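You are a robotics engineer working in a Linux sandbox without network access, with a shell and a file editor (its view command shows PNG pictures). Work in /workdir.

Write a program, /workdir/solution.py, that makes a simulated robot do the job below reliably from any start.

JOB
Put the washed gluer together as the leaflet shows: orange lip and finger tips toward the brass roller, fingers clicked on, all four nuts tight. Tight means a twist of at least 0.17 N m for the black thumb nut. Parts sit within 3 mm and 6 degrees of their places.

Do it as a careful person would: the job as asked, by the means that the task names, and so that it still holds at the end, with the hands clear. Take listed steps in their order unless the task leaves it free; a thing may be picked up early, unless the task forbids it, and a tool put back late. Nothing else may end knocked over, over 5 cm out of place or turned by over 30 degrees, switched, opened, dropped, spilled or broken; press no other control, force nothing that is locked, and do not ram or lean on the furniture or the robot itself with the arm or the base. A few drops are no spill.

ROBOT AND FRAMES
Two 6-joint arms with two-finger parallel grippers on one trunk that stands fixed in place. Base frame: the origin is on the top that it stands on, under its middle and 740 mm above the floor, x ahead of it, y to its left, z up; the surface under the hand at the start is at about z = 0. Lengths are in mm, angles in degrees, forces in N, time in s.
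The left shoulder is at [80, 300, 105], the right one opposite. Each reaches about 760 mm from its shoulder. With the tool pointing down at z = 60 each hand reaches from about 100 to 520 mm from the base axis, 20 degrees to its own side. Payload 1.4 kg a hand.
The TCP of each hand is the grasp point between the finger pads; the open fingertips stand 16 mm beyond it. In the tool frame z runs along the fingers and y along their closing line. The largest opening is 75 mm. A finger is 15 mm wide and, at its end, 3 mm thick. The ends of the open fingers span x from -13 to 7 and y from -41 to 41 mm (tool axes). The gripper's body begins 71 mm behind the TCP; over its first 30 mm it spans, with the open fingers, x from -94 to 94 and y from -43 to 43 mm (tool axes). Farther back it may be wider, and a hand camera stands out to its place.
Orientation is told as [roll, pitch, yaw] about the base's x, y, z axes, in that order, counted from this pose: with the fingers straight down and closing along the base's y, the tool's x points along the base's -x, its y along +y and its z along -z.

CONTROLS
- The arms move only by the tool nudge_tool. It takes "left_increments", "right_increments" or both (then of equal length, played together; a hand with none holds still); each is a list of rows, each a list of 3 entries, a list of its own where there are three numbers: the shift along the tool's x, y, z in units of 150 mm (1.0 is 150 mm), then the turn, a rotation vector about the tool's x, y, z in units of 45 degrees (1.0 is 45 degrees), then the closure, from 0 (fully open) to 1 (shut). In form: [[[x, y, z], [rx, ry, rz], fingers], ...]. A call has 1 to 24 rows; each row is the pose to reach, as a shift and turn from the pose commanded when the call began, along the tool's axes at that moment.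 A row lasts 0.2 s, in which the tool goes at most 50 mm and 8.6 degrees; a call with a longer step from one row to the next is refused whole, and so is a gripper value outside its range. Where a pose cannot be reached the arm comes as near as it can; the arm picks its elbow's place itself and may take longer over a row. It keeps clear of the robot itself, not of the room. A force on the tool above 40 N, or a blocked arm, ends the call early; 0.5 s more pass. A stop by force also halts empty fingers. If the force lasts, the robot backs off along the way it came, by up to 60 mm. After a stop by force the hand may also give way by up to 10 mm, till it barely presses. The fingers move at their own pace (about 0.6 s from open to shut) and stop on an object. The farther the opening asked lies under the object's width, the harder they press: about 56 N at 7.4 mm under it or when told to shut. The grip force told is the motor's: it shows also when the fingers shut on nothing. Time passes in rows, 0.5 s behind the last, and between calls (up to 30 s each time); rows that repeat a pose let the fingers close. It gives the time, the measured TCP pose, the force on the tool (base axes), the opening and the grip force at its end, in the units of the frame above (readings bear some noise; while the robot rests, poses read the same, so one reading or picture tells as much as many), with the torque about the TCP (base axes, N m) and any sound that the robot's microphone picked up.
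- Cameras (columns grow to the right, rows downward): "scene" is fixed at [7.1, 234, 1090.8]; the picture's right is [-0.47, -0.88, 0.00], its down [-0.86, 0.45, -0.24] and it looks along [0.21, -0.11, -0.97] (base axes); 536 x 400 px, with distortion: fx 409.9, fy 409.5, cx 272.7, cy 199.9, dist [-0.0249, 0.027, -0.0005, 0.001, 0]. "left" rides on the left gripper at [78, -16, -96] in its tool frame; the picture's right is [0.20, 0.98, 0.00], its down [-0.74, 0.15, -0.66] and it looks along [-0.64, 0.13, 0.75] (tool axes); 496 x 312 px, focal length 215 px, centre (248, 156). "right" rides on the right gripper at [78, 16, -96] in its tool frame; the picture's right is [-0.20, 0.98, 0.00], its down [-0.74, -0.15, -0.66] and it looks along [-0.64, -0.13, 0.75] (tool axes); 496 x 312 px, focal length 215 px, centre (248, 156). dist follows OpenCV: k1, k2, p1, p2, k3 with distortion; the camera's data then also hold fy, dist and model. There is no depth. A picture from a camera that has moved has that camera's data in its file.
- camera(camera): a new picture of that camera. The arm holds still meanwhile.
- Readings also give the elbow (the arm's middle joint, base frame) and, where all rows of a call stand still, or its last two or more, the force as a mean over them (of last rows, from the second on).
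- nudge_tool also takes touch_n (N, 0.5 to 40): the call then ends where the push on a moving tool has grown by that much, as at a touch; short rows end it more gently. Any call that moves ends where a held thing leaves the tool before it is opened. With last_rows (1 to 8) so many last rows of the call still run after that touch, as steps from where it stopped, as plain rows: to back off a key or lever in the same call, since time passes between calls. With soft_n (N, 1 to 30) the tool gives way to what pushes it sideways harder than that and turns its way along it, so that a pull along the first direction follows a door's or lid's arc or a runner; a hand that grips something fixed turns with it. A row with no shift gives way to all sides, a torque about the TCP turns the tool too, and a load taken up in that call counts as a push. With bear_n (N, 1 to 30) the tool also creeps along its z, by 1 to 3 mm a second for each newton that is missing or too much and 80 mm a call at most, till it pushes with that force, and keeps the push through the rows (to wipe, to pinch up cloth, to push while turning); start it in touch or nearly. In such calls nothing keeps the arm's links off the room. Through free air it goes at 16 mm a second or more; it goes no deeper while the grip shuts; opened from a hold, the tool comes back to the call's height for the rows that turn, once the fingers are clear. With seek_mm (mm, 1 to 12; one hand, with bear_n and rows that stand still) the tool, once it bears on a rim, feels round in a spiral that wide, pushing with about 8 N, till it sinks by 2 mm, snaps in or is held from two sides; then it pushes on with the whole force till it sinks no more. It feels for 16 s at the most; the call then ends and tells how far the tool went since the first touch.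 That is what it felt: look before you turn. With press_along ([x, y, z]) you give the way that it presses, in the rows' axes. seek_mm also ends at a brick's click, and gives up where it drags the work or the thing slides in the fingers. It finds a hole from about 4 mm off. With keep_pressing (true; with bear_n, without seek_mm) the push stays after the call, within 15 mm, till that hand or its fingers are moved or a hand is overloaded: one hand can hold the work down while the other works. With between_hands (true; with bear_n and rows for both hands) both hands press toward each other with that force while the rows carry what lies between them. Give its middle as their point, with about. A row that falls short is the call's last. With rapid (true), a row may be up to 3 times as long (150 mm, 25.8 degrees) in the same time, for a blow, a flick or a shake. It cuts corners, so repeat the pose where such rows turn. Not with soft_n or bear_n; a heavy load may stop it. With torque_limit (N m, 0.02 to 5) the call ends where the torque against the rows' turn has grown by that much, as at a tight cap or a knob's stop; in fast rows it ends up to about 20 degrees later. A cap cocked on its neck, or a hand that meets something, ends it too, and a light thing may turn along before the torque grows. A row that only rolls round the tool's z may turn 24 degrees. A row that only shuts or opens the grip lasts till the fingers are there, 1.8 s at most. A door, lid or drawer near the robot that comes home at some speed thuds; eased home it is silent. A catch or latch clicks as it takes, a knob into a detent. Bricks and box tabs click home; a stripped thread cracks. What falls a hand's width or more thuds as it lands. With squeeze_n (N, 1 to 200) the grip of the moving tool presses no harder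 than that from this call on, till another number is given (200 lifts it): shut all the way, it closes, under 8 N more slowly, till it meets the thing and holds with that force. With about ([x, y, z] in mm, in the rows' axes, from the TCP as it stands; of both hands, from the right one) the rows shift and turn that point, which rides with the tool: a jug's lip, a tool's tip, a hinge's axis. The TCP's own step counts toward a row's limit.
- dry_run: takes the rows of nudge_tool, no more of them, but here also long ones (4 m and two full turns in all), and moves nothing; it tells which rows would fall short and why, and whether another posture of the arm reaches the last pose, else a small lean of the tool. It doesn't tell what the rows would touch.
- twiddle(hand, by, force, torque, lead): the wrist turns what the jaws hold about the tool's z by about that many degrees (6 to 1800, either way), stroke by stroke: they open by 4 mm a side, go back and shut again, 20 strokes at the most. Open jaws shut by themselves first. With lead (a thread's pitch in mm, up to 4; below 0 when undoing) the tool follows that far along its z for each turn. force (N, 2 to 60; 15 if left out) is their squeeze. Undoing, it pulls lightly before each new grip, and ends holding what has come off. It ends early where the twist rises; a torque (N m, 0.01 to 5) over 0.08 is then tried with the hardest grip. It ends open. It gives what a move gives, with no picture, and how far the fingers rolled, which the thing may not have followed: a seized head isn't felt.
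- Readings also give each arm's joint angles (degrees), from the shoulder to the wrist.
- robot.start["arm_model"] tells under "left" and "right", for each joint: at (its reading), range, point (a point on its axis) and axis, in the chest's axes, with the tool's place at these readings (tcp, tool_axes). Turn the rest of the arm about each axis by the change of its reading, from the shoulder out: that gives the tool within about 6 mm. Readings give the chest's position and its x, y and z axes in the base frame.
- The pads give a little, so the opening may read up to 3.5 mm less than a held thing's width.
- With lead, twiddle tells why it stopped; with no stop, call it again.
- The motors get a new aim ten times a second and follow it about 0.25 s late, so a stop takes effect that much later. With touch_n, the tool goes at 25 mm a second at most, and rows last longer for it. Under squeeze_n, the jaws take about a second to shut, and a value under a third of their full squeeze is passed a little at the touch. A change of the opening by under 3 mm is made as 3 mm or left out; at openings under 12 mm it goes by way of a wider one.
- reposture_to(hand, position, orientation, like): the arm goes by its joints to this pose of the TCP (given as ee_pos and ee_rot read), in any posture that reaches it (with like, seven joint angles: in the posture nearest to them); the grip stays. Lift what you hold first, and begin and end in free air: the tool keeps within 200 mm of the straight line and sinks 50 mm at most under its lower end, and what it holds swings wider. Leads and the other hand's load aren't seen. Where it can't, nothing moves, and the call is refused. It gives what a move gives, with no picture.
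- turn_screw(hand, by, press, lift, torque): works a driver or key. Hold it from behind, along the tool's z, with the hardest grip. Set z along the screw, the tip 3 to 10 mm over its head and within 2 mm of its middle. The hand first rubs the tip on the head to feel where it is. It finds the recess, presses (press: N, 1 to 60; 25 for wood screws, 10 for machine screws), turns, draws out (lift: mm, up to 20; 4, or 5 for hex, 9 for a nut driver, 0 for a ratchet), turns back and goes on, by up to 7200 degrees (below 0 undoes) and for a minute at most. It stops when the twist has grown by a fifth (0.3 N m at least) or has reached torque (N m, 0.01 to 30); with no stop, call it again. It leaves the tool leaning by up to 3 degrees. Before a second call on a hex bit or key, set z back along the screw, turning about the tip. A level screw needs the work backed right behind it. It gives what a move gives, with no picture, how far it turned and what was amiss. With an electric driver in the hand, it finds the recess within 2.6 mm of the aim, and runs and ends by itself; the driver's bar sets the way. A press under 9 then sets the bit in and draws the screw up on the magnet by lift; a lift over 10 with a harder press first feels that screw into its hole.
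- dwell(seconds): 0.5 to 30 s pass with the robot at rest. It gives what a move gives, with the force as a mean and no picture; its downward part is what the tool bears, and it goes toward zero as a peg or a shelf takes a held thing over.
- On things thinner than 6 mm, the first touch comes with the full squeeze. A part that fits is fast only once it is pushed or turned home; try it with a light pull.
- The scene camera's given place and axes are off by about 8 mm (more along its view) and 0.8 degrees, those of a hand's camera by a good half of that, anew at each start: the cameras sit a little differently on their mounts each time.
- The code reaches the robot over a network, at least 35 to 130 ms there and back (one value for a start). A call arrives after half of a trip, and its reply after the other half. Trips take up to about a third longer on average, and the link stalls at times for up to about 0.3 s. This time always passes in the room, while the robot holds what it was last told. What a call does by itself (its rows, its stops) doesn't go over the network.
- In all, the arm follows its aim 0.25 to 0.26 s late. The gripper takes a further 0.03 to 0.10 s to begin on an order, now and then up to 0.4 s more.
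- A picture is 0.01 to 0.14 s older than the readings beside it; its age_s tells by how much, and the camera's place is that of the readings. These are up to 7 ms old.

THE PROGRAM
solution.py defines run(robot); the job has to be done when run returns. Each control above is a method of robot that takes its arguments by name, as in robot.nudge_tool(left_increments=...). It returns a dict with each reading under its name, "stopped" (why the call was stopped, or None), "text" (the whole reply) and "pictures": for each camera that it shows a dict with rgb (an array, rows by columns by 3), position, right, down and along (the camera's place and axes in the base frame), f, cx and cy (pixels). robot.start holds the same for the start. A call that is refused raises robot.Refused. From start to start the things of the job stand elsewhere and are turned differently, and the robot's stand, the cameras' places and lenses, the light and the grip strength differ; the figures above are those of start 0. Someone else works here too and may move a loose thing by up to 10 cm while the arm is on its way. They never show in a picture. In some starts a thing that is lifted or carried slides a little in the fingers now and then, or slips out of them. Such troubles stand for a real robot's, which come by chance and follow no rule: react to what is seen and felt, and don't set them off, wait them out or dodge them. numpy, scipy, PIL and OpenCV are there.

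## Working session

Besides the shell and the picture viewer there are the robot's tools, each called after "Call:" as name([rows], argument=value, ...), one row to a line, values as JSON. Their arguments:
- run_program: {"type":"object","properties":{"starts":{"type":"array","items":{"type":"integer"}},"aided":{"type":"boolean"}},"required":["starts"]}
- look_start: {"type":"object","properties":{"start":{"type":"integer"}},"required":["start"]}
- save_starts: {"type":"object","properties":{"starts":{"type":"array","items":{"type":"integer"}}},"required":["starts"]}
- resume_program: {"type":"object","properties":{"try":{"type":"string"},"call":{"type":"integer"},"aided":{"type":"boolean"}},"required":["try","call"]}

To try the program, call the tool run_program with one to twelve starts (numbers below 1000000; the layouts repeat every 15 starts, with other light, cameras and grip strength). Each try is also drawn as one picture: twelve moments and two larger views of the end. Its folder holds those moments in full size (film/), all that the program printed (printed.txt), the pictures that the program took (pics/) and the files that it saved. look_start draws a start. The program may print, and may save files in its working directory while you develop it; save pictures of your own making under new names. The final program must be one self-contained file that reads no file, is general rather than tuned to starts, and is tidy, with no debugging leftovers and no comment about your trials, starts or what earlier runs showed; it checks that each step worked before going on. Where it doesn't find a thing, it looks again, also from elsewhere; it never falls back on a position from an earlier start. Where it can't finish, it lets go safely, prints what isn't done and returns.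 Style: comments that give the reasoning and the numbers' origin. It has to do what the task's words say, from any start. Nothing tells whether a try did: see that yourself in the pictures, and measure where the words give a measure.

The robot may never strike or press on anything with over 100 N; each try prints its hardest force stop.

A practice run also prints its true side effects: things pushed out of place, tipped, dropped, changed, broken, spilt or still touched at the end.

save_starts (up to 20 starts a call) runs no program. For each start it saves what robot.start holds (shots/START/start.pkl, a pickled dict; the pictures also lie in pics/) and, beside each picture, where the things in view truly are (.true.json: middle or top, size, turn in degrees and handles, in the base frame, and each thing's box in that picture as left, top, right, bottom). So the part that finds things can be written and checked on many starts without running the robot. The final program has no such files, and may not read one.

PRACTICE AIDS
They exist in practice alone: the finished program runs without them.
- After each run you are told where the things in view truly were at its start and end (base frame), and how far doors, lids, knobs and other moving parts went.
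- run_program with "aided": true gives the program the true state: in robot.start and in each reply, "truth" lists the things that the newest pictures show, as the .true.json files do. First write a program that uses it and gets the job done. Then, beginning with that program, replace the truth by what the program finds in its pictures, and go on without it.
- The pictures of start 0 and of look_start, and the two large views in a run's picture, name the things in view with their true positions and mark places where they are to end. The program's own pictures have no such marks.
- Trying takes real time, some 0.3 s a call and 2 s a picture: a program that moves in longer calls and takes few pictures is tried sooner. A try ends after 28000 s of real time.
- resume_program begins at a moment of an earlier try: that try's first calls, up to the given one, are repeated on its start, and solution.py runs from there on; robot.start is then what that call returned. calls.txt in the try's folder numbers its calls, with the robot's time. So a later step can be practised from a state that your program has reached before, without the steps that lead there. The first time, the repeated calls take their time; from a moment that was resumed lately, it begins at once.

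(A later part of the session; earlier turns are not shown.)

```bash
cd /workdir && ls -la . src runs && cat build.py && cat src/p0_head.py
```

```text
.:
total 46768
drwxr-xr-x  9 agent agent     4096 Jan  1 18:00 .
drwxr-xr-x 22 root  root      4096 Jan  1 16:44 ..
drwxr-xr-x  2 agent agent     4096 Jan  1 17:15 __pycache__
-rw-r--r--  1 agent agent      205 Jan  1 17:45 build.py
-rw-r--r--  1 agent agent     1924 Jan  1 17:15 ex.py
-rw-r--r--  1 agent agent     1297 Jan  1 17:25 fm.py
-rw-r--r--  1 agent agent     2136 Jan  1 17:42 gm.pkl
-rw-r--r--  1 agent agent     3888 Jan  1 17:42 gm.py
-rw-r--r--  1 agent agent     1769 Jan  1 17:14 kin.py
-rw-r--r--  1 agent agent     1190 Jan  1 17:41 ld.py
-rw-r--r--  1 agent agent   309733 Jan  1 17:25 mask5.pkl
-rw-r--r--  1 agent agent     9393 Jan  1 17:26 meas.py
drwxr-xr-x  2 agent agent     4096 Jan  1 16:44 pics
-rw-r--r--  1 agent agent     4122 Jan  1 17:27 pm.py
-rw-r--r--  1 agent agent    21765 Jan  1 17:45 prog.py
drwxr-xr-x 10 agent agent     4096 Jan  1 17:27 runs
drwxr-xr-x 17 agent agent     4096 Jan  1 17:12 shots
-rw-r--r--  1 agent agent     1566 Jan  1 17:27 solution.py
drwxr-xr-x  2 agent agent     4096 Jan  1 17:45 src
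drwxr-xr-x  3 agent agent     4096 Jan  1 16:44 start0
-rw-r--r--  1 agent agent     1904 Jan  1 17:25 t1.pkl
-rw-r--r--  1 agent agent     2305 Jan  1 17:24 t1.py
-rw-r--r--  1 agent agent 20742523 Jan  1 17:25 t2.pkl
-rw-r--r--  1 agent agent      630 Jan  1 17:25 t2.py
-rw-r--r--  1 agent agent 26469865 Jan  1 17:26 t3.pkl
-rw-r--r--  1 agent agent     1306 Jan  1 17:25 t3.py
-rw-r--r--  1 agent agent   216143 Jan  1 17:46 t4.pkl
-rw-r--r--  1 agent agent     1310 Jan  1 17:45 t4.py
-rw-r--r--  1 agent agent     2834 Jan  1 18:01 t5.py
drwxr-xr-x  2 agent agent     4096 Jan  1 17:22 v

runs:
total 40
drwxr-xr-x 10 agent agent 4096 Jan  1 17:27 .
drwxr-xr-x  9 agent agent 4096 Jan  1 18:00 ..
drwxr-xr-x  3 agent agent 4096 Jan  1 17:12 002_start1
drwxr-xr-x  4 agent agent 4096 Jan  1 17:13 003_start4
drwxr-xr-x  4 agent agent 4096 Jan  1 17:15 004_start4
drwxr-xr-x  4 agent agent 4096 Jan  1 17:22 005_start4
drwxr-xr-x  4 agent agent 4096 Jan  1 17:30 006_start0
drwxr-xr-x  4 agent agent 4096 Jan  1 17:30 006_start1
drwxr-xr-x  4 agent agent 4096 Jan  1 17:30 006_start4
drwxr-xr-x  4 agent agent 4096 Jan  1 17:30 006_start7

src:
total 36
drwxr-xr-x 2 agent agent  4096 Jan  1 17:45 .
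drwxr-xr-x 9 agent agent  4096 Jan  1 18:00 ..
-rw-r--r-- 1 agent agent  2252 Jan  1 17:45 p0_head.py
-rw-r--r-- 1 agent agent 11309 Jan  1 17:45 p1_shapes.py
-rw-r--r-- 1 agent agent  8200 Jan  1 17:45 p2_vision.py
import glob,sys
src='\n\n'.join(open(f).read() for f in sorted(glob.glob('/workdir/src/p*.py')))
open('/workdir/prog.py','w').write(src)
if 'final' in sys.argv: open('/workdir/solution.py','w').write(src)
"""Assembles the wrap gluer in the order of its leaflet.

The arms' readings are off by millimetres and degrees, while the fits leave about half a millimetre.
So every part, the frame and the robot's own fingers are described as solids, and their edges are
fitted to the hand cameras' pictures. A held part is steered by where it is seen against the frame.

Lengths are in mm, forces in N; angles are in degrees unless they are rotation vectors (radians).
Poses are 4 x 4 matrices.
"""
import cv2
import numpy as np
from scipy.spatial import ConvexHull
from scipy.spatial.transform import Rotation

inv = np.linalg.inv
norm = np.linalg.norm


class Trouble(Exception):
    """A step did not work out; the caller looks again and retries, or gives up."""


# ---------------------------------------------------------------------------------------------
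# Poses
# ---------------------------------------------------------------------------------------------

def twist(x):
    """The pose with shift x[:3] and rotation vector x[3:]."""
    T = np.eye(4)
    T[:3, :3] = cv2.Rodrigues(np.array(x[3:], float))[0]
    T[:3, 3] = x[:3]
    return T


def untwist(T):
    return np.r_[T[:3, 3], Rotation.from_matrix(T[:3, :3]).as_rotvec()]


def shift(x=0.0, y=0.0, z=0.0):
    return twist([x, y, z, 0, 0, 0])


def turn(roll=0.0, pitch=0.0, yaw=0.0):
    T = np.eye(4)
    T[:3, :3] = Rotation.from_euler("xyz", [roll, pitch, yaw], degrees=True).as_matrix()
    return T


def moved(T, points):
    return np.asarray(points) @ T[:3, :3].T + T[:3, 3]


def raised(T, height):
    return shift(z=height) @ T


def yaw_of(T):
    return np.degrees(np.arctan2(T[1, 0], T[0, 0]))


def tilt_of(T):
    return np.degrees(np.arccos(np.clip(T[2, 2], -1, 1)))


def gap(A, B):
    """Distance and angle between two poses."""
    x = untwist(inv(A) @ B)
    return norm(x[:3]), np.degrees(norm(x[3:]))


def blend(A, B, share):
    x = untwist(inv(A) @ B)
    return A @ twist(x * share)


DOWN = turn(pitch=180)  # the tool's axes with the fingers straight down


def tool_pose(position, yaw=0.0, lean=0.0):
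    """Fingers down, leaning away from the camera by `lean`; the camera looks toward `yaw`."""
    return shift(*position) @ turn(pitch=-lean, yaw=yaw) @ DOWN
```

```bash
cd /workdir && cat src/p1_shapes.py
```

```text
# ---------------------------------------------------------------------------------------------
# Shapes
# ---------------------------------------------------------------------------------------------

class Shape:
    """A union of convex solids, with sample points on its edges and faces."""

    def __init__(self, step):
        self.step = step  # spacing of the edge samples
        self.solids = []  # (planes, centre, radius)
        self.rods = []  # cylinders, whose side edges depend on the viewpoint
        self.edges = []  # rows of point, tangent, flag for edges that count even on a flat face
        self.faces = []  # rows of point, normal

    def line(self, a, b, always=True):
        a, b = np.array(a, float), np.array(b, float)
        length = norm(b - a)
        if length > 1.5:
            n = max(1, round(length / self.step))
            for share in (np.arange(n) + 0.5) / n:
                self.edges.append(np.r_[a + share * (b - a), (b - a) / length, always])

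    def ring(self, centre, radius, axis=2):
        u, v = np.eye(3)[(axis + 1) % 3], np.eye(3)[(axis + 2) % 3]
        for t in np.linspace(0, 2 * np.pi, max(12, int(2 * np.pi * radius / self.step)), endpoint=False):
            c, s = np.cos(t), np.sin(t)
            self.edges.append(np.r_[centre + radius * (c * u + s * v), c * v - s * u, 1])

    def solid(self, corners, edges=True):
        corners = np.array(corners, float)
        hull = ConvexHull(corners)
        planes = hull.equations
        centre = corners.mean(0)
        distinct = np.unique(planes.round(4), axis=0, return_index=True)[1]
        self.solids.append((planes[distinct], centre, norm(corners - centre, axis=1).max()))
        spread = np.random.default_rng(0)
        for i, triangle in enumerate(hull.simplices):
            a, b, c = corners[triangle]
            count = int(norm(np.cross(b - a, c - a)) / (4 * self.step ** 2) + spread.random())
            for weights in spread.dirichlet([1.5] * 3, count):
                self.faces.append(np.r_[weights @ corners[triangle], planes[i, :3]])
            for j in hull.neighbors[i]:
                if edges and j > i and planes[i, :3] @ planes[j, :3] < 0.95:
                    self.line(*corners[np.intersect1d(triangle, hull.simplices[j])], always=False)

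    def box(self, xs, ys, zs, edges=True):
        self.solid([(x, y, z) for x in xs for y in ys for z in zs], edges)

    def prism(self, outline_xz, ys):
        self.solid([(x, y, z) for x, z in outline_xz for y in ys])

    def rod(self, start, end, radius, rings=(True, True)):
        start, end = np.array(start, float), np.array(end, float)
        axis = int(np.argmax(abs(end - start)))
        t = np.arange(16) * np.pi / 8
        rim = radius * np.roll(np.c_[0 * t, np.cos(t), np.sin(t)], axis, axis=1)
        self.solid(np.vstack([start + rim, end + rim]), edges=False)
        self.rods.append((start, end, radius))
        for centre, drawn in zip((start, end), rings):
            if drawn:
                self.ring(centre, radius, axis)

    def done(self, keep=None):
        """Drops the seams between the solids, and the edge points that `keep` rejects."""
        edges, faces = np.array(self.edges).reshape(-1, 7), np.array(self.faces)
        self.faces = faces[self.distance(faces[:, :3] + 0.1 * faces[:, 3:]) > 0]
        self.skin = np.vstack([edges[:, :3], self.faces[:, :3]])
        # Around a seam, half of a small circle lies inside the material.
        u = np.cross(edges[:, 3:6], [0.31, 0.57, 0.76])
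        u /= norm(u, axis=1, keepdims=True)
        v = np.cross(edges[:, 3:6], u)
        inside = sum(self.distance(edges[:, :3] + 0.2 * (u * np.cos(t) + v * np.sin(t))) < 0
                     for t in (np.arange(24) + 0.37) * np.pi / 12)
        real = ((abs(inside - 12) > 1) | (edges[:, 6] > 0)) & (inside < 23)
        if keep:
            real &= keep(*edges[:, :3].T)
        self.edges = edges[real, :6]
        self.centre = (self.skin.min(0) + self.skin.max(0)) / 2
        self.radius = norm(self.skin - self.centre, axis=1).max()
        return self

    def distance(self, points, far=25.0):
        """A lower bound of the points' distance from the shape, negative inside, at most `far`."""
        result = np.full(len(points), far)
        for planes, centre, radius in self.solids:
            near = ((points - centre) ** 2).sum(1) < (radius + far) ** 2
            if near.any():
                result[near] = np.minimum(result[near], (points[near] @ planes[:, :3].T + planes[:, 3]).max(1))
        return result

    def hides(self, eye, points, grow=-0.08):
        """Which points the shape, thickened by `grow`, hides from the eye."""
        rays = points - eye
        units = rays / norm(rays, axis=1, keepdims=True)
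        hidden = np.zeros(len(points), bool)
        for planes, centre, radius in self.solids:
            to_centre = centre - eye
            near = to_centre @ to_centre - (units @ to_centre) ** 2 < (radius + 2 * abs(grow)) ** 2
            near &= ~hidden
            if near.any():
                rate = rays[near] @ planes[:, :3].T + 1e-12
                t = -(planes[:, :3] @ eye + planes[:, 3] - grow) / rate
                hidden[near] = np.where(rate < 0, t, 0).max(1) < np.where(rate > 0, t, 1).min(1).clip(max=1)
        return hidden

    def outline(self, eye):
        """The edge samples (point, tangent) that can be seen from the eye."""
        rows = [self.edges]
        for start, end, radius in self.rods:
            length = norm(end - start)
            axis = (end - start) / length
            out = eye - start - (eye - start) @ axis * axis
            if norm(out) > 1.05 * radius:
                n = max(1, int(length / self.step))
                line = start + np.outer((np.arange(n) + 0.5) / n, end - start)
                c, out = radius / norm(out), out / norm(out)
                for side in (1, -1):
                    offset = radius * (c * out + side * np.sqrt(1 - c * c) * np.cross(axis, out))
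                    rows.append(np.c_[line + offset, np.tile(axis, (n, 1))])
        rows = np.vstack(rows)
        return rows[~self.hides(eye, rows[:, :3])]


# The measures below were taken from close pictures of the kit. Every part has its origin at the
# middle of its underside (the rollers on their axis), and the frame's axes once it is in place:
# y along the rollers, x from the wiper bar toward the peg bar.
BASE_TOP, SILL, NOTCH_FLOOR, PILLAR_TOP, POST_TOP, STUD_TOP = 12.0, 23.7, 41.7, 60.8, 87.7, 107.8
CHEEK_Y, STUD_X, NOTCH_X, PILLAR_X, PILLAR_Y, PEG_PITCH = 90.0, 28.0, 50.0, -66.0, 72.0, 43.5
SIGNS = (1, -1)


def frame_shape():
    s = Shape(3.0)
    s.box((-99, 74), (-113.8, 113.8), (0, BASE_TOP))
    for a in SIGNS:
        ys = (a * 85, a * 94.9)
        s.box((-67.9, 67.9), ys, (BASE_TOP, SILL))
        s.box((-29.8, 29.8), (a * 74.8, a * 78.6), (BASE_TOP, 15.6))  # ribs round the pan
        s.rod((PILLAR_X, a * PILLAR_Y, BASE_TOP), (PILLAR_X, a * PILLAR_Y, PILLAR_TOP), 7)
        s.rod((PILLAR_X, a * PILLAR_Y, PILLAR_TOP), (PILLAR_X, a * PILLAR_Y, 68), 2.8, (True, False))
        for b in SIGNS:
            s.box((b * 38.6, b * 42.4), (a * 40, a * 70), (BASE_TOP, 15.6))
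            s.box((b * 37.9, b * 67.9), ys, (SILL, NOTCH_FLOOR))
            for outline in ([(15.1, SILL), (37.9, SILL), (37.9, POST_TOP), (17.5, POST_TOP), (15.1, 83.7)],
                            [(37.9, NOTCH_FLOOR), (44.6, NOTCH_FLOOR), (44.6, 52.3), (42.7, 55.6), (37.9, 55.6)],
                            [(67.9, NOTCH_FLOOR), (55.4, NOTCH_FLOOR), (55.4, 52.3), (57.3, 55.6), (67.9, 55.6)]):
                s.prism([(b * x, z) for x, z in outline], ys)
            s.rod((b * STUD_X, a * CHEEK_Y, POST_TOP), (b * STUD_X, a * CHEEK_Y, STUD_TOP), 2.85)
    return s.done(lambda x, y, z: z > 1)  # the foot's edge drowns in its shadow


def bearing_shape(floor, height):
    s = Shape(1.5)
    s.box((-14.7, 14.7), (-9.5, 9.5), (0, floor))
    for a in SIGNS:
        s.prism([(a * 5.4, floor), (a * 14.7, floor), (a * 14.7, height), (a * 7.5, height),
                 (a * 5.4, height - 3.2)], (-9.5, 9.5))
        for b in SIGNS:
            s.box((a * 14.7, a * 19), (b * 5.4, b * 9.5), (0, height))
    return s.done()


def finger_shape():
    s = Shape(1.2)
    s.box((-8.9, 8.9), (-6.9, 6.9), (0, 13.7))
    s.prism([(-8.9, 0.5), (-8.9, 6.4), (-34, 3.2), (-34, 1.5)], (-3, 3))
    s.ring((0, 0, 13.7), 3.15)
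    return s.done(lambda x, y, z: (x > -9) | (z > 2.5))


def bar_shape(with_lip):
    s = Shape(2.0)
    s.box((-7.9, 7.9), (-84.2, 84.2), (0, 16))
    for a in SIGNS:
        s.box((-4.9, 4.9), (a * 84.2, a * 98), (3, 13))
    if with_lip:
        s.prism([(7.9, 4.2), (7.9, 8.2), (29.9, 5.4), (29.9, 4.2)], (-63.7, 63.7))
    else:
        for y in (-PEG_PITCH, 0, PEG_PITCH):
            s.rod((0, y, 16), (0, y, 22), 2.35)
    # The steel's sides mirror what lies round them, so only the upper edges show.
    return s.done(lambda x, y, z: (z > 12.9) | ((x > 8) & (z > 5)))


def cap_shape():
    s = Shape(1.5)
    s.box((-39, 39), (-8.9, 8.9), (0, 9.5))
    for a in SIGNS:
        s.ring((a * STUD_X, 0, 9.5), 3.45)
    return s.done()


def nut_shape():
    s = Shape(1.2)
    s.rod((0, 0, 0), (0, 0, 12.8), 12.2)
    s.ring((0, 0, 12.8), 3.0)
    return s.done()


def plate_shape():
    s = Shape(2.0)
    s.box((-28, 28), (-82, 82), (0, 4))
    for a in SIGNS:
        s.box((-28, 28), (a * 61.3, a * 64.3), (4, 14))
        s.ring((0, a * PILLAR_Y, 4), 3.35)
    return s.done(lambda x, y, z: z > 3.9)


def pan_shape():
    s = Shape(2.5)
    s.box((-38, 38), (-74, 74), (0, 2), edges=False)
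    for a in SIGNS:
        s.box((a * 36, a * 38), (-74, 74), (0, 24), edges=False)
        s.box((-38, 38), (a * 72, a * 74), (0, 24), edges=False)
        for inset in (-0.1, 2.1):  # the rim's two edges, short of the round corners
            s.line((a * (38 - inset), -67, 24.1), (a * (38 - inset), 67, 24.1))
            s.line((-31, a * (74 - inset), 24.1), (31, a * (74 - inset), 24.1))
    return s.done()


def roller_shape(radius, shoulder):
    s = Shape(2.0)
    s.rod((0, -65.8, 0), (0, 65.8, 0), radius)
    for a in SIGNS:
        s.rod((0, a * 65.8, 0), (0, a * 80, 0), shoulder)
        s.rod((0, a * 80, 0), (0, a * 100, 0), 5)
    return s.done()


def jaw_shape():
    """One gripper finger in the tool's axes, with y counted from its pad."""
    s = Shape(1.5)
    sections = [[(x0, y0, z), (7, y0, z), (7, y1, z), (x0, y1, z)] for z, x0, y0, y1 in (
        (16, -3.8, 0, 2.5), (6, -13.6, 0.1, 4.6), (-8, -26.7, 0.85, 6.9), (-25, -42, 1.9, 13.6),
        (-45, -60, 3.1, 22.2), (-62, -85, 4, 29))]
    for lower, upper in zip(sections, sections[1:]):
        s.solid(lower + upper, edges=False)
        for a, b in zip(lower, upper):
            s.line(a, b)
    for a, b in zip(sections[0], np.roll(sections[0], 1, axis=0)):
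        s.line(a, b)
    return s.done(lambda x, y, z: z > -45)


def palm_shape():
    """The racks and rails behind the fingers."""
    s = Shape(3.0)
    s.box((-94, 8), (-60, 60), (-100, -61), edges=False)
    return s.done()


FRAME, JAW, PALM = frame_shape(), jaw_shape(), palm_shape()


def jaw_poses(opening):
    return [shift(y=opening / 2), shift(y=-opening / 2) @ np.diag([1.0, -1, 1, 1])]
```

```bash
cd /workdir && cat src/p2_vision.py && cat kin.py && cat ex.py && cat ld.py
```

```text
# ---------------------------------------------------------------------------------------------
# Fitting shapes to pictures
# ---------------------------------------------------------------------------------------------

def sigmas(position, angle):
    """Uncertainties of a pose, from mm and degrees (one number, or one for each axis)."""
    return np.r_[np.broadcast_to(position, 3), np.radians(np.broadcast_to(angle, 3))]


class Fit:
    """A fitted pose, the share of the edge samples that lie on an edge, and their number."""

    def __init__(self, pose, share=0.0, count=0, information=None):
        self.pose, self.share, self.count, self.information = pose, share, count, information


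class View:
    """A picture with its camera's pose. Poses given to its methods are in the same axes as that."""

    def __init__(self, picture):
        self.rgb = picture["rgb"]
        self.focal = picture["f"]
        self.centre = np.array([picture["cx"], picture["cy"]]) - 0.5  # pixel middles are whole numbers here
        if "dist" in picture:
            lens = np.array([[self.focal, 0, self.centre[0]], [0, picture["fy"], self.centre[1]], [0, 0, 1]])
            plain = lens.copy()
            plain[1, 1] = self.focal
            self.rgb = cv2.undistort(self.rgb, lens, np.array(picture["dist"], float), None, plain)
        self.size = np.array(self.rgb.shape[1::-1])
        self.camera = shift(*picture["position"])
        axes = np.c_[picture["right"], picture["down"], picture["along"]]
        self.camera[:3, :3] = Rotation.from_matrix(axes).as_matrix()
        # The gamma lifts the shadows, where much of the dark blue frame lies.
        self.image = cv2.GaussianBlur(255 * (self.rgb / np.float32(255)) ** np.float32(0.7), (0, 0), 0.5)
        self.blockers = []  # (shape, pose in the camera's axes) of what rides with the camera
        self.oriented = None

    def pixels(self, points):
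        """Where points in the camera's axes show."""
        return points[:, :2] / np.maximum(points[:, 2:], 1) * self.focal + self.centre

    def unblocked(self, points, others=(), margin=3):
        """Which points (camera's axes) lie in the picture and are not behind the hand or `others`."""
        uv = self.pixels(points)
        free = (points[:, 2] > 20) & (uv > margin).all(1) & (uv < self.size - 1 - margin).all(1)
        to_camera = inv(self.camera)
        for shape, pose, grow in ([(s, p, 0.7) for s, p in self.blockers]
                                  + [(s, to_camera @ p, 0.3) for s, p in others]):
            if free.any():
                back = inv(pose)
                free[free] = ~shape.hides(back[:3, 3], moved(back, points[free]), grow)
        return free

    def visible_edges(self, shape, pose, others=()):
        local = inv(self.camera) @ pose
        rows = shape.outline(inv(local)[:3, 3])
        return rows[self.unblocked(moved(local, rows[:, :3]), others)]

    def project_edges(self, rows, pose):
        """Edge samples in the camera's axes, their pixels, and the edges' normals in the picture."""
        local = inv(self.camera) @ pose
        points = moved(local, rows[:, :3])
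        uv = self.pixels(points)
        along = self.pixels(points + 0.1 * rows[:, 3:] @ local[:3, :3].T) - uv
        return points, uv, np.c_[-along[:, 1], along[:, 0]] / (norm(along, axis=1, keepdims=True) + 1e-9)

    def nearest_edges(self, uv, normals, reach):
        """How far along each normal the likeliest edge lies (pixels), and its strength (0 to 1)."""
        t = np.arange(-reach - 1, reach + 1.01, 0.5)
        across = uv[:, None] + t[:, None] * normals[:, None]
        profile = 0
        for side in (-1, 0, 1):
            at = (across + side * normals[:, None, ::-1] * [-1, 1]).astype(np.float32)
            profile = profile + cv2.remap(self.image, at, None, cv2.INTER_CUBIC, borderMode=cv2.BORDER_REPLICATE) / 3
        slope = norm(profile[:, 2:] - profile[:, :-2], axis=2)
        before, here, after, t = slope[:, :-2], slope[:, 1:-1], slope[:, 2:], t[2:-2]
        peak = (here > before) & (here >= after) & (here > 4)  # the grain gives slopes of up to 4
        merit = np.where(peak, np.minimum(here, 25) ** 0.7 * np.exp(-0.5 * (t / (0.6 * reach)) ** 2), 0)
        best = np.arange(len(uv)), merit.argmax(1)
        bend = np.minimum(before[best] - 2 * here[best] + after[best], -1e-6)
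        offset = t[best[1]] + 0.25 * (before[best] - after[best]) / bend
        return np.where(peak[best], offset, 0), np.where(peak[best], np.minimum(here[best] / 15, 1), 0)

    def equations(self, rows, pose, anchor, reach):
        """Normal equations for a small move of the shape in the anchor's axes, and the share that fits."""
        points, uv, normals = self.project_edges(rows, pose)
        offset, strength = self.nearest_edges(uv, normals, reach)
        local = inv(self.camera) @ anchor
        rate = self.focal / points[:, 2:] * np.c_[normals, -(normals * points[:, :2]).sum(1) / points[:, 2]]
        rate = rate @ local[:3, :3]
        J = np.c_[rate, np.cross(moved(inv(local), points), rate)]
        # An edge is found to 0.25 px, but neighbouring samples share their errors: each counts as 0.7 px.
        weight = 2 * strength / (1 + (offset / (0.3 * reach + 0.1)) ** 2) ** 2
        return J.T @ (J * weight[:, None]), J.T @ (weight * offset), np.mean((abs(offset) < 0.8) & (strength > 0))

    def fit(self, shape, pose, sigma, anchor=None, others=(), reaches=(3, 2, 1.5, 1.5), expected=None):
        """Moves the shape's edges onto the picture's, starting from `pose`.

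        The shape is thought to lie at `expected`, give or take `sigma` in the anchor's axes.
        """
        expected = pose if expected is None else expected
        anchor = expected if anchor is None else anchor
        prior = np.diag(sigma ** -2.0)
        rows, seen_at = None, None
        for reach in reaches:
            if rows is None or gap(seen_at, pose)[0] > 1.5 or gap(seen_at, pose)[1] > 2:
                rows, seen_at = self.visible_edges(shape, pose, others), pose
            if len(rows) < 8:
                return Fit(pose, information=0 * prior)
            H, g, share = self.equations(rows, pose, anchor, reach)
            strayed = untwist(inv(anchor) @ pose @ inv(expected) @ anchor)
            pose = anchor @ twist(np.linalg.solve(H + prior, g - prior @ strayed)) @ inv(anchor) @ pose
        return Fit(pose, share, len(rows), H)

    def edge_maps(self):
        """Edge strength for eight directions; capped, so that no single strong edge rules."""
        if self.oriented is None:
            smooth = cv2.GaussianBlur(self.image, (0, 0), 0.6)
            gx, gy = (cv2.Sobel(smooth, cv2.CV_32F, *d) / 8 for d in ((1, 0), (0, 1)))
            slopes = [norm(gx * np.float32(np.cos(t)) + gy * np.float32(np.sin(t)), axis=2)
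                      for t in np.arange(8) * np.pi / 8]
            self.oriented = np.array([cv2.GaussianBlur(np.clip(slopes[k] - slopes[k - 4], 0, 8), (0, 0), 0.8)
                                      for k in range(8)])
        return self.oriented

    def slide(self, shape, poses, reach, others=(), count=1):
        """Shifts each pose across the picture, by up to `reach` pixels, to where the most edges agree."""
        maps = np.pad(self.edge_maps(), ((0, 0), (reach, reach), (reach, reach)), constant_values=1)
        found = []
        for pose in poses:
            rows = self.visible_edges(shape, pose, others)
            if len(rows) < 8:
                continue
            points, uv, normals = self.project_edges(rows[::1 + len(rows) // 400], pose)
            bins = np.round(np.arctan2(normals[:, 1], normals[:, 0]) / np.pi * 8).astype(int) % 8
            votes = sum(maps[k, y:y + 2 * reach + 1, x:x + 2 * reach + 1]
                        for (x, y), k in zip(uv.round().astype(int), bins)) / len(uv)
            y, x = np.unravel_index(votes.argmax(), votes.shape)
            step = np.array([x - reach, y - reach]) / np.mean(1 / points[:, 2]) / self.focal
            found.append((votes[y, x], shift(*self.camera[:3, :2] @ step) @ pose))
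        return [pose for _, pose in sorted(found, key=lambda item: -item[0])[:count]]
import numpy as np
from scipy.spatial.transform import Rotation as Rot
R0=np.diag([-1.,1,-1])
def rpy(r): return Rot.from_euler('xyz',r,degrees=True).as_matrix()@R0
def to_rpy(R): return Rot.from_matrix(R@R0).as_euler('xyz',degrees=True)
def rv(v): return Rot.from_rotvec(v).as_matrix()
def lg(R): return Rot.from_matrix(R).as_rotvec()
def Rz(d): return rv([0,0,np.radians(d)])
def Ry(d): return rv([0,np.radians(d),0])
def Rx(d): return rv([np.radians(d),0,0])
def TT(R,p):
    T=np.eye(4); T[:3,:3]=R; T[:3,3]=p; return T
inv=np.linalg.inv
IDX=[0,1,3,4,5,6]
class Kin:
    def __init__(s,m,chest=(0,0,105)):
        s.at=np.array(m['at'])[IDX]; s.rng=np.array(m['range'])[IDX]
        s.pt=np.array(m['point'])[IDX]+chest; s.ax=np.array(m['axis'])[IDX]; s.ax/=np.linalg.norm(s.ax,axis=1)[:,None]
        s.T0=TT(Rot.from_matrix(np.array(m['tool_axes']).T).as_matrix(),np.array(m['tcp'])+chest)
    def fk(s,q,jac=False):
        T=np.eye(4); A=[];P=[]
        for i in range(6):
            A.append(T[:3,:3]@s.ax[i]); P.append(T[:3,:3]@s.pt[i]+T[:3,3])
            R=rv(s.ax[i]*np.radians(q[i]-s.at[i])); T=T@TT(R,s.pt[i]-R@s.pt[i])
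        T=T@s.T0
        if not jac: return T
        A=np.array(A);P=np.array(P)
        return T,np.vstack([np.cross(A,T[:3,3]-P).T,A.T]),P
    def ik(s,T,q):
        q=np.array(q,float)
        for _ in range(40):
            F,J,_P=s.fk(q,True)
            e=np.r_[T[:3,3]-F[:3,3],200*lg(T[:3,:3]@F[:3,:3].T)]
            if np.abs(e).max()<1e-3: return q
            J=J*np.r_[1,1,1,200,200,200][:,None]
            d=np.degrees(np.linalg.solve(J.T@J+4*np.eye(6),J.T@e))
            q+=d*min(1,20/np.abs(d).max())
        return None
    def margin(s,q): return -99 if q is None else np.minimum(q-s.rng[:,0],s.rng[:,1]-q).min()
# exploration helpers
import numpy as np, pickle, time
from kin import *
class Arm:
    def __init__(s,robot,side,log):
        s.rb=robot; s.side=side; s.K=Kin(robot.start['arm_model'][side]) if 'arm_model' in robot.start else None; s.log=log
        s.read(robot.start); s.cmd=TT(rpy([0,0,0]),[400,300 if side=='left' else -300,s.T[2,3]+6]); s.grip=0.
    def read(s,r):
        h=s.side; s.r=r
        s.T=TT(rpy(r[h+'_ee_rot']),r[h+'_ee_pos']); s.q=np.array(r[h+'_joint angles'])[IDX]; s.F=np.array(r[h+'_wrist_force'])
    def path(s,Ts,grips=None,**kw):
        for k in range(0,len(Ts),24):
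            rows=[]
            for i,T in enumerate(Ts[k:k+24]):
                D=inv(s.cmd)@T
                rows.append([list(D[:3,3]/150),list(np.degrees(lg(D[:3,:3]))/45),s.grip if grips is None else grips[k+i]])
            r=s.rb.nudge_tool(**{s.side+'_increments':rows},**kw); s.cmd=T.copy(); s.read(r)
            for l in r['text'].split('\n'):
                if 'reach' in l or 'stop' in l or 'sound' in l: print('   !',l)
            if r['stopped']: print('stopped',r['stopped']); return r
        return r
    def go(s,T,step=35,turn=7,**kw):
        d=np.linalg.norm(T[:3,3]-s.cmd[:3,3]); w=lg(T[:3,:3]@s.cmd[:3,:3].T)
        n=max(1,int(np.ceil(max(d/step,np.degrees(np.linalg.norm(w))/turn))))
        Ts=[TT(rv(w*k/n)@s.cmd[:3,:3],s.cmd[:3,3]+(T[:3,3]-s.cmd[:3,3])*k/n) for k in range(1,n+1)]
        m=min(s.K.margin(s.K.ik(t,s.q)) for t in Ts)
        if m<0: print('margin',m,T[:3,3],to_rpy(T[:3,:3])); return None
        return s.path(Ts+[T],**kw)
    def snap(s,tag=''):
        r=s.rb.dwell(seconds=0.5); s.read(r)
        c=s.rb.camera(camera=s.side); p=c['pictures'][s.side]
        s.log.append(dict(tag=tag,side=s.side,T=s.T,q=s.q,cmd=s.cmd,pic=p,opening=r[s.side+'_opening'],truth=c.get('truth')))
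        return p
def pose(p,yaw=0,pitch=0,roll=0): return TT(Rz(yaw)@Ry(pitch)@Rx(roll)@R0,p)
import pickle, json, numpy as np, cv2
def start(i): return pickle.load(open(f'/workdir/shots/{i}/start.pkl','rb'))
def truth(i):
    T={}
    out=[]
    for c in ('scene','left','right'):
        for t in json.load(open(f'/workdir/shots/{i}/pics/000_{c}.true.json'))['things']:
            k=(t['name'],tuple(t['centre']))
            if k not in T: T[k]=1; out.append(t)
    return out
def save(n,rgb): cv2.imwrite(f'/workdir/v/{n}.png',np.ascontiguousarray(rgb[...,::-1]))
def log(run):
    import glob
    return pickle.load(open(glob.glob(f'/workdir/runs/{run:03d}_*/log.pkl')[0],'rb'))
def up(im,k,rot=True):
    im=cv2.resize(im,None,fx=k,fy=k,interpolation=cv2.INTER_CUBIC)
    return np.ascontiguousarray(im[::-1,::-1]) if rot else im
def grid(ims,n):
    ims=list(ims); h=max(i.shape[0] for i in ims); w=max(i.shape[1] for i in ims)
    ims=[np.pad(i,((0,h-i.shape[0]),(0,w-i.shape[1]),(0,0))) for i in ims]
    while len(ims)%n: ims.append(ims[0]*0)
    return np.vstack([np.hstack(ims[k:k+n]) for k in range(0,len(ims),n)])
def gam(im,g=0.7): return (255*(im/255.)**g).astype('uint8')
def logs(run,st): return pickle.load(open(f'/workdir/runs/{run:03d}_start{st}/log.pkl','rb'))
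```

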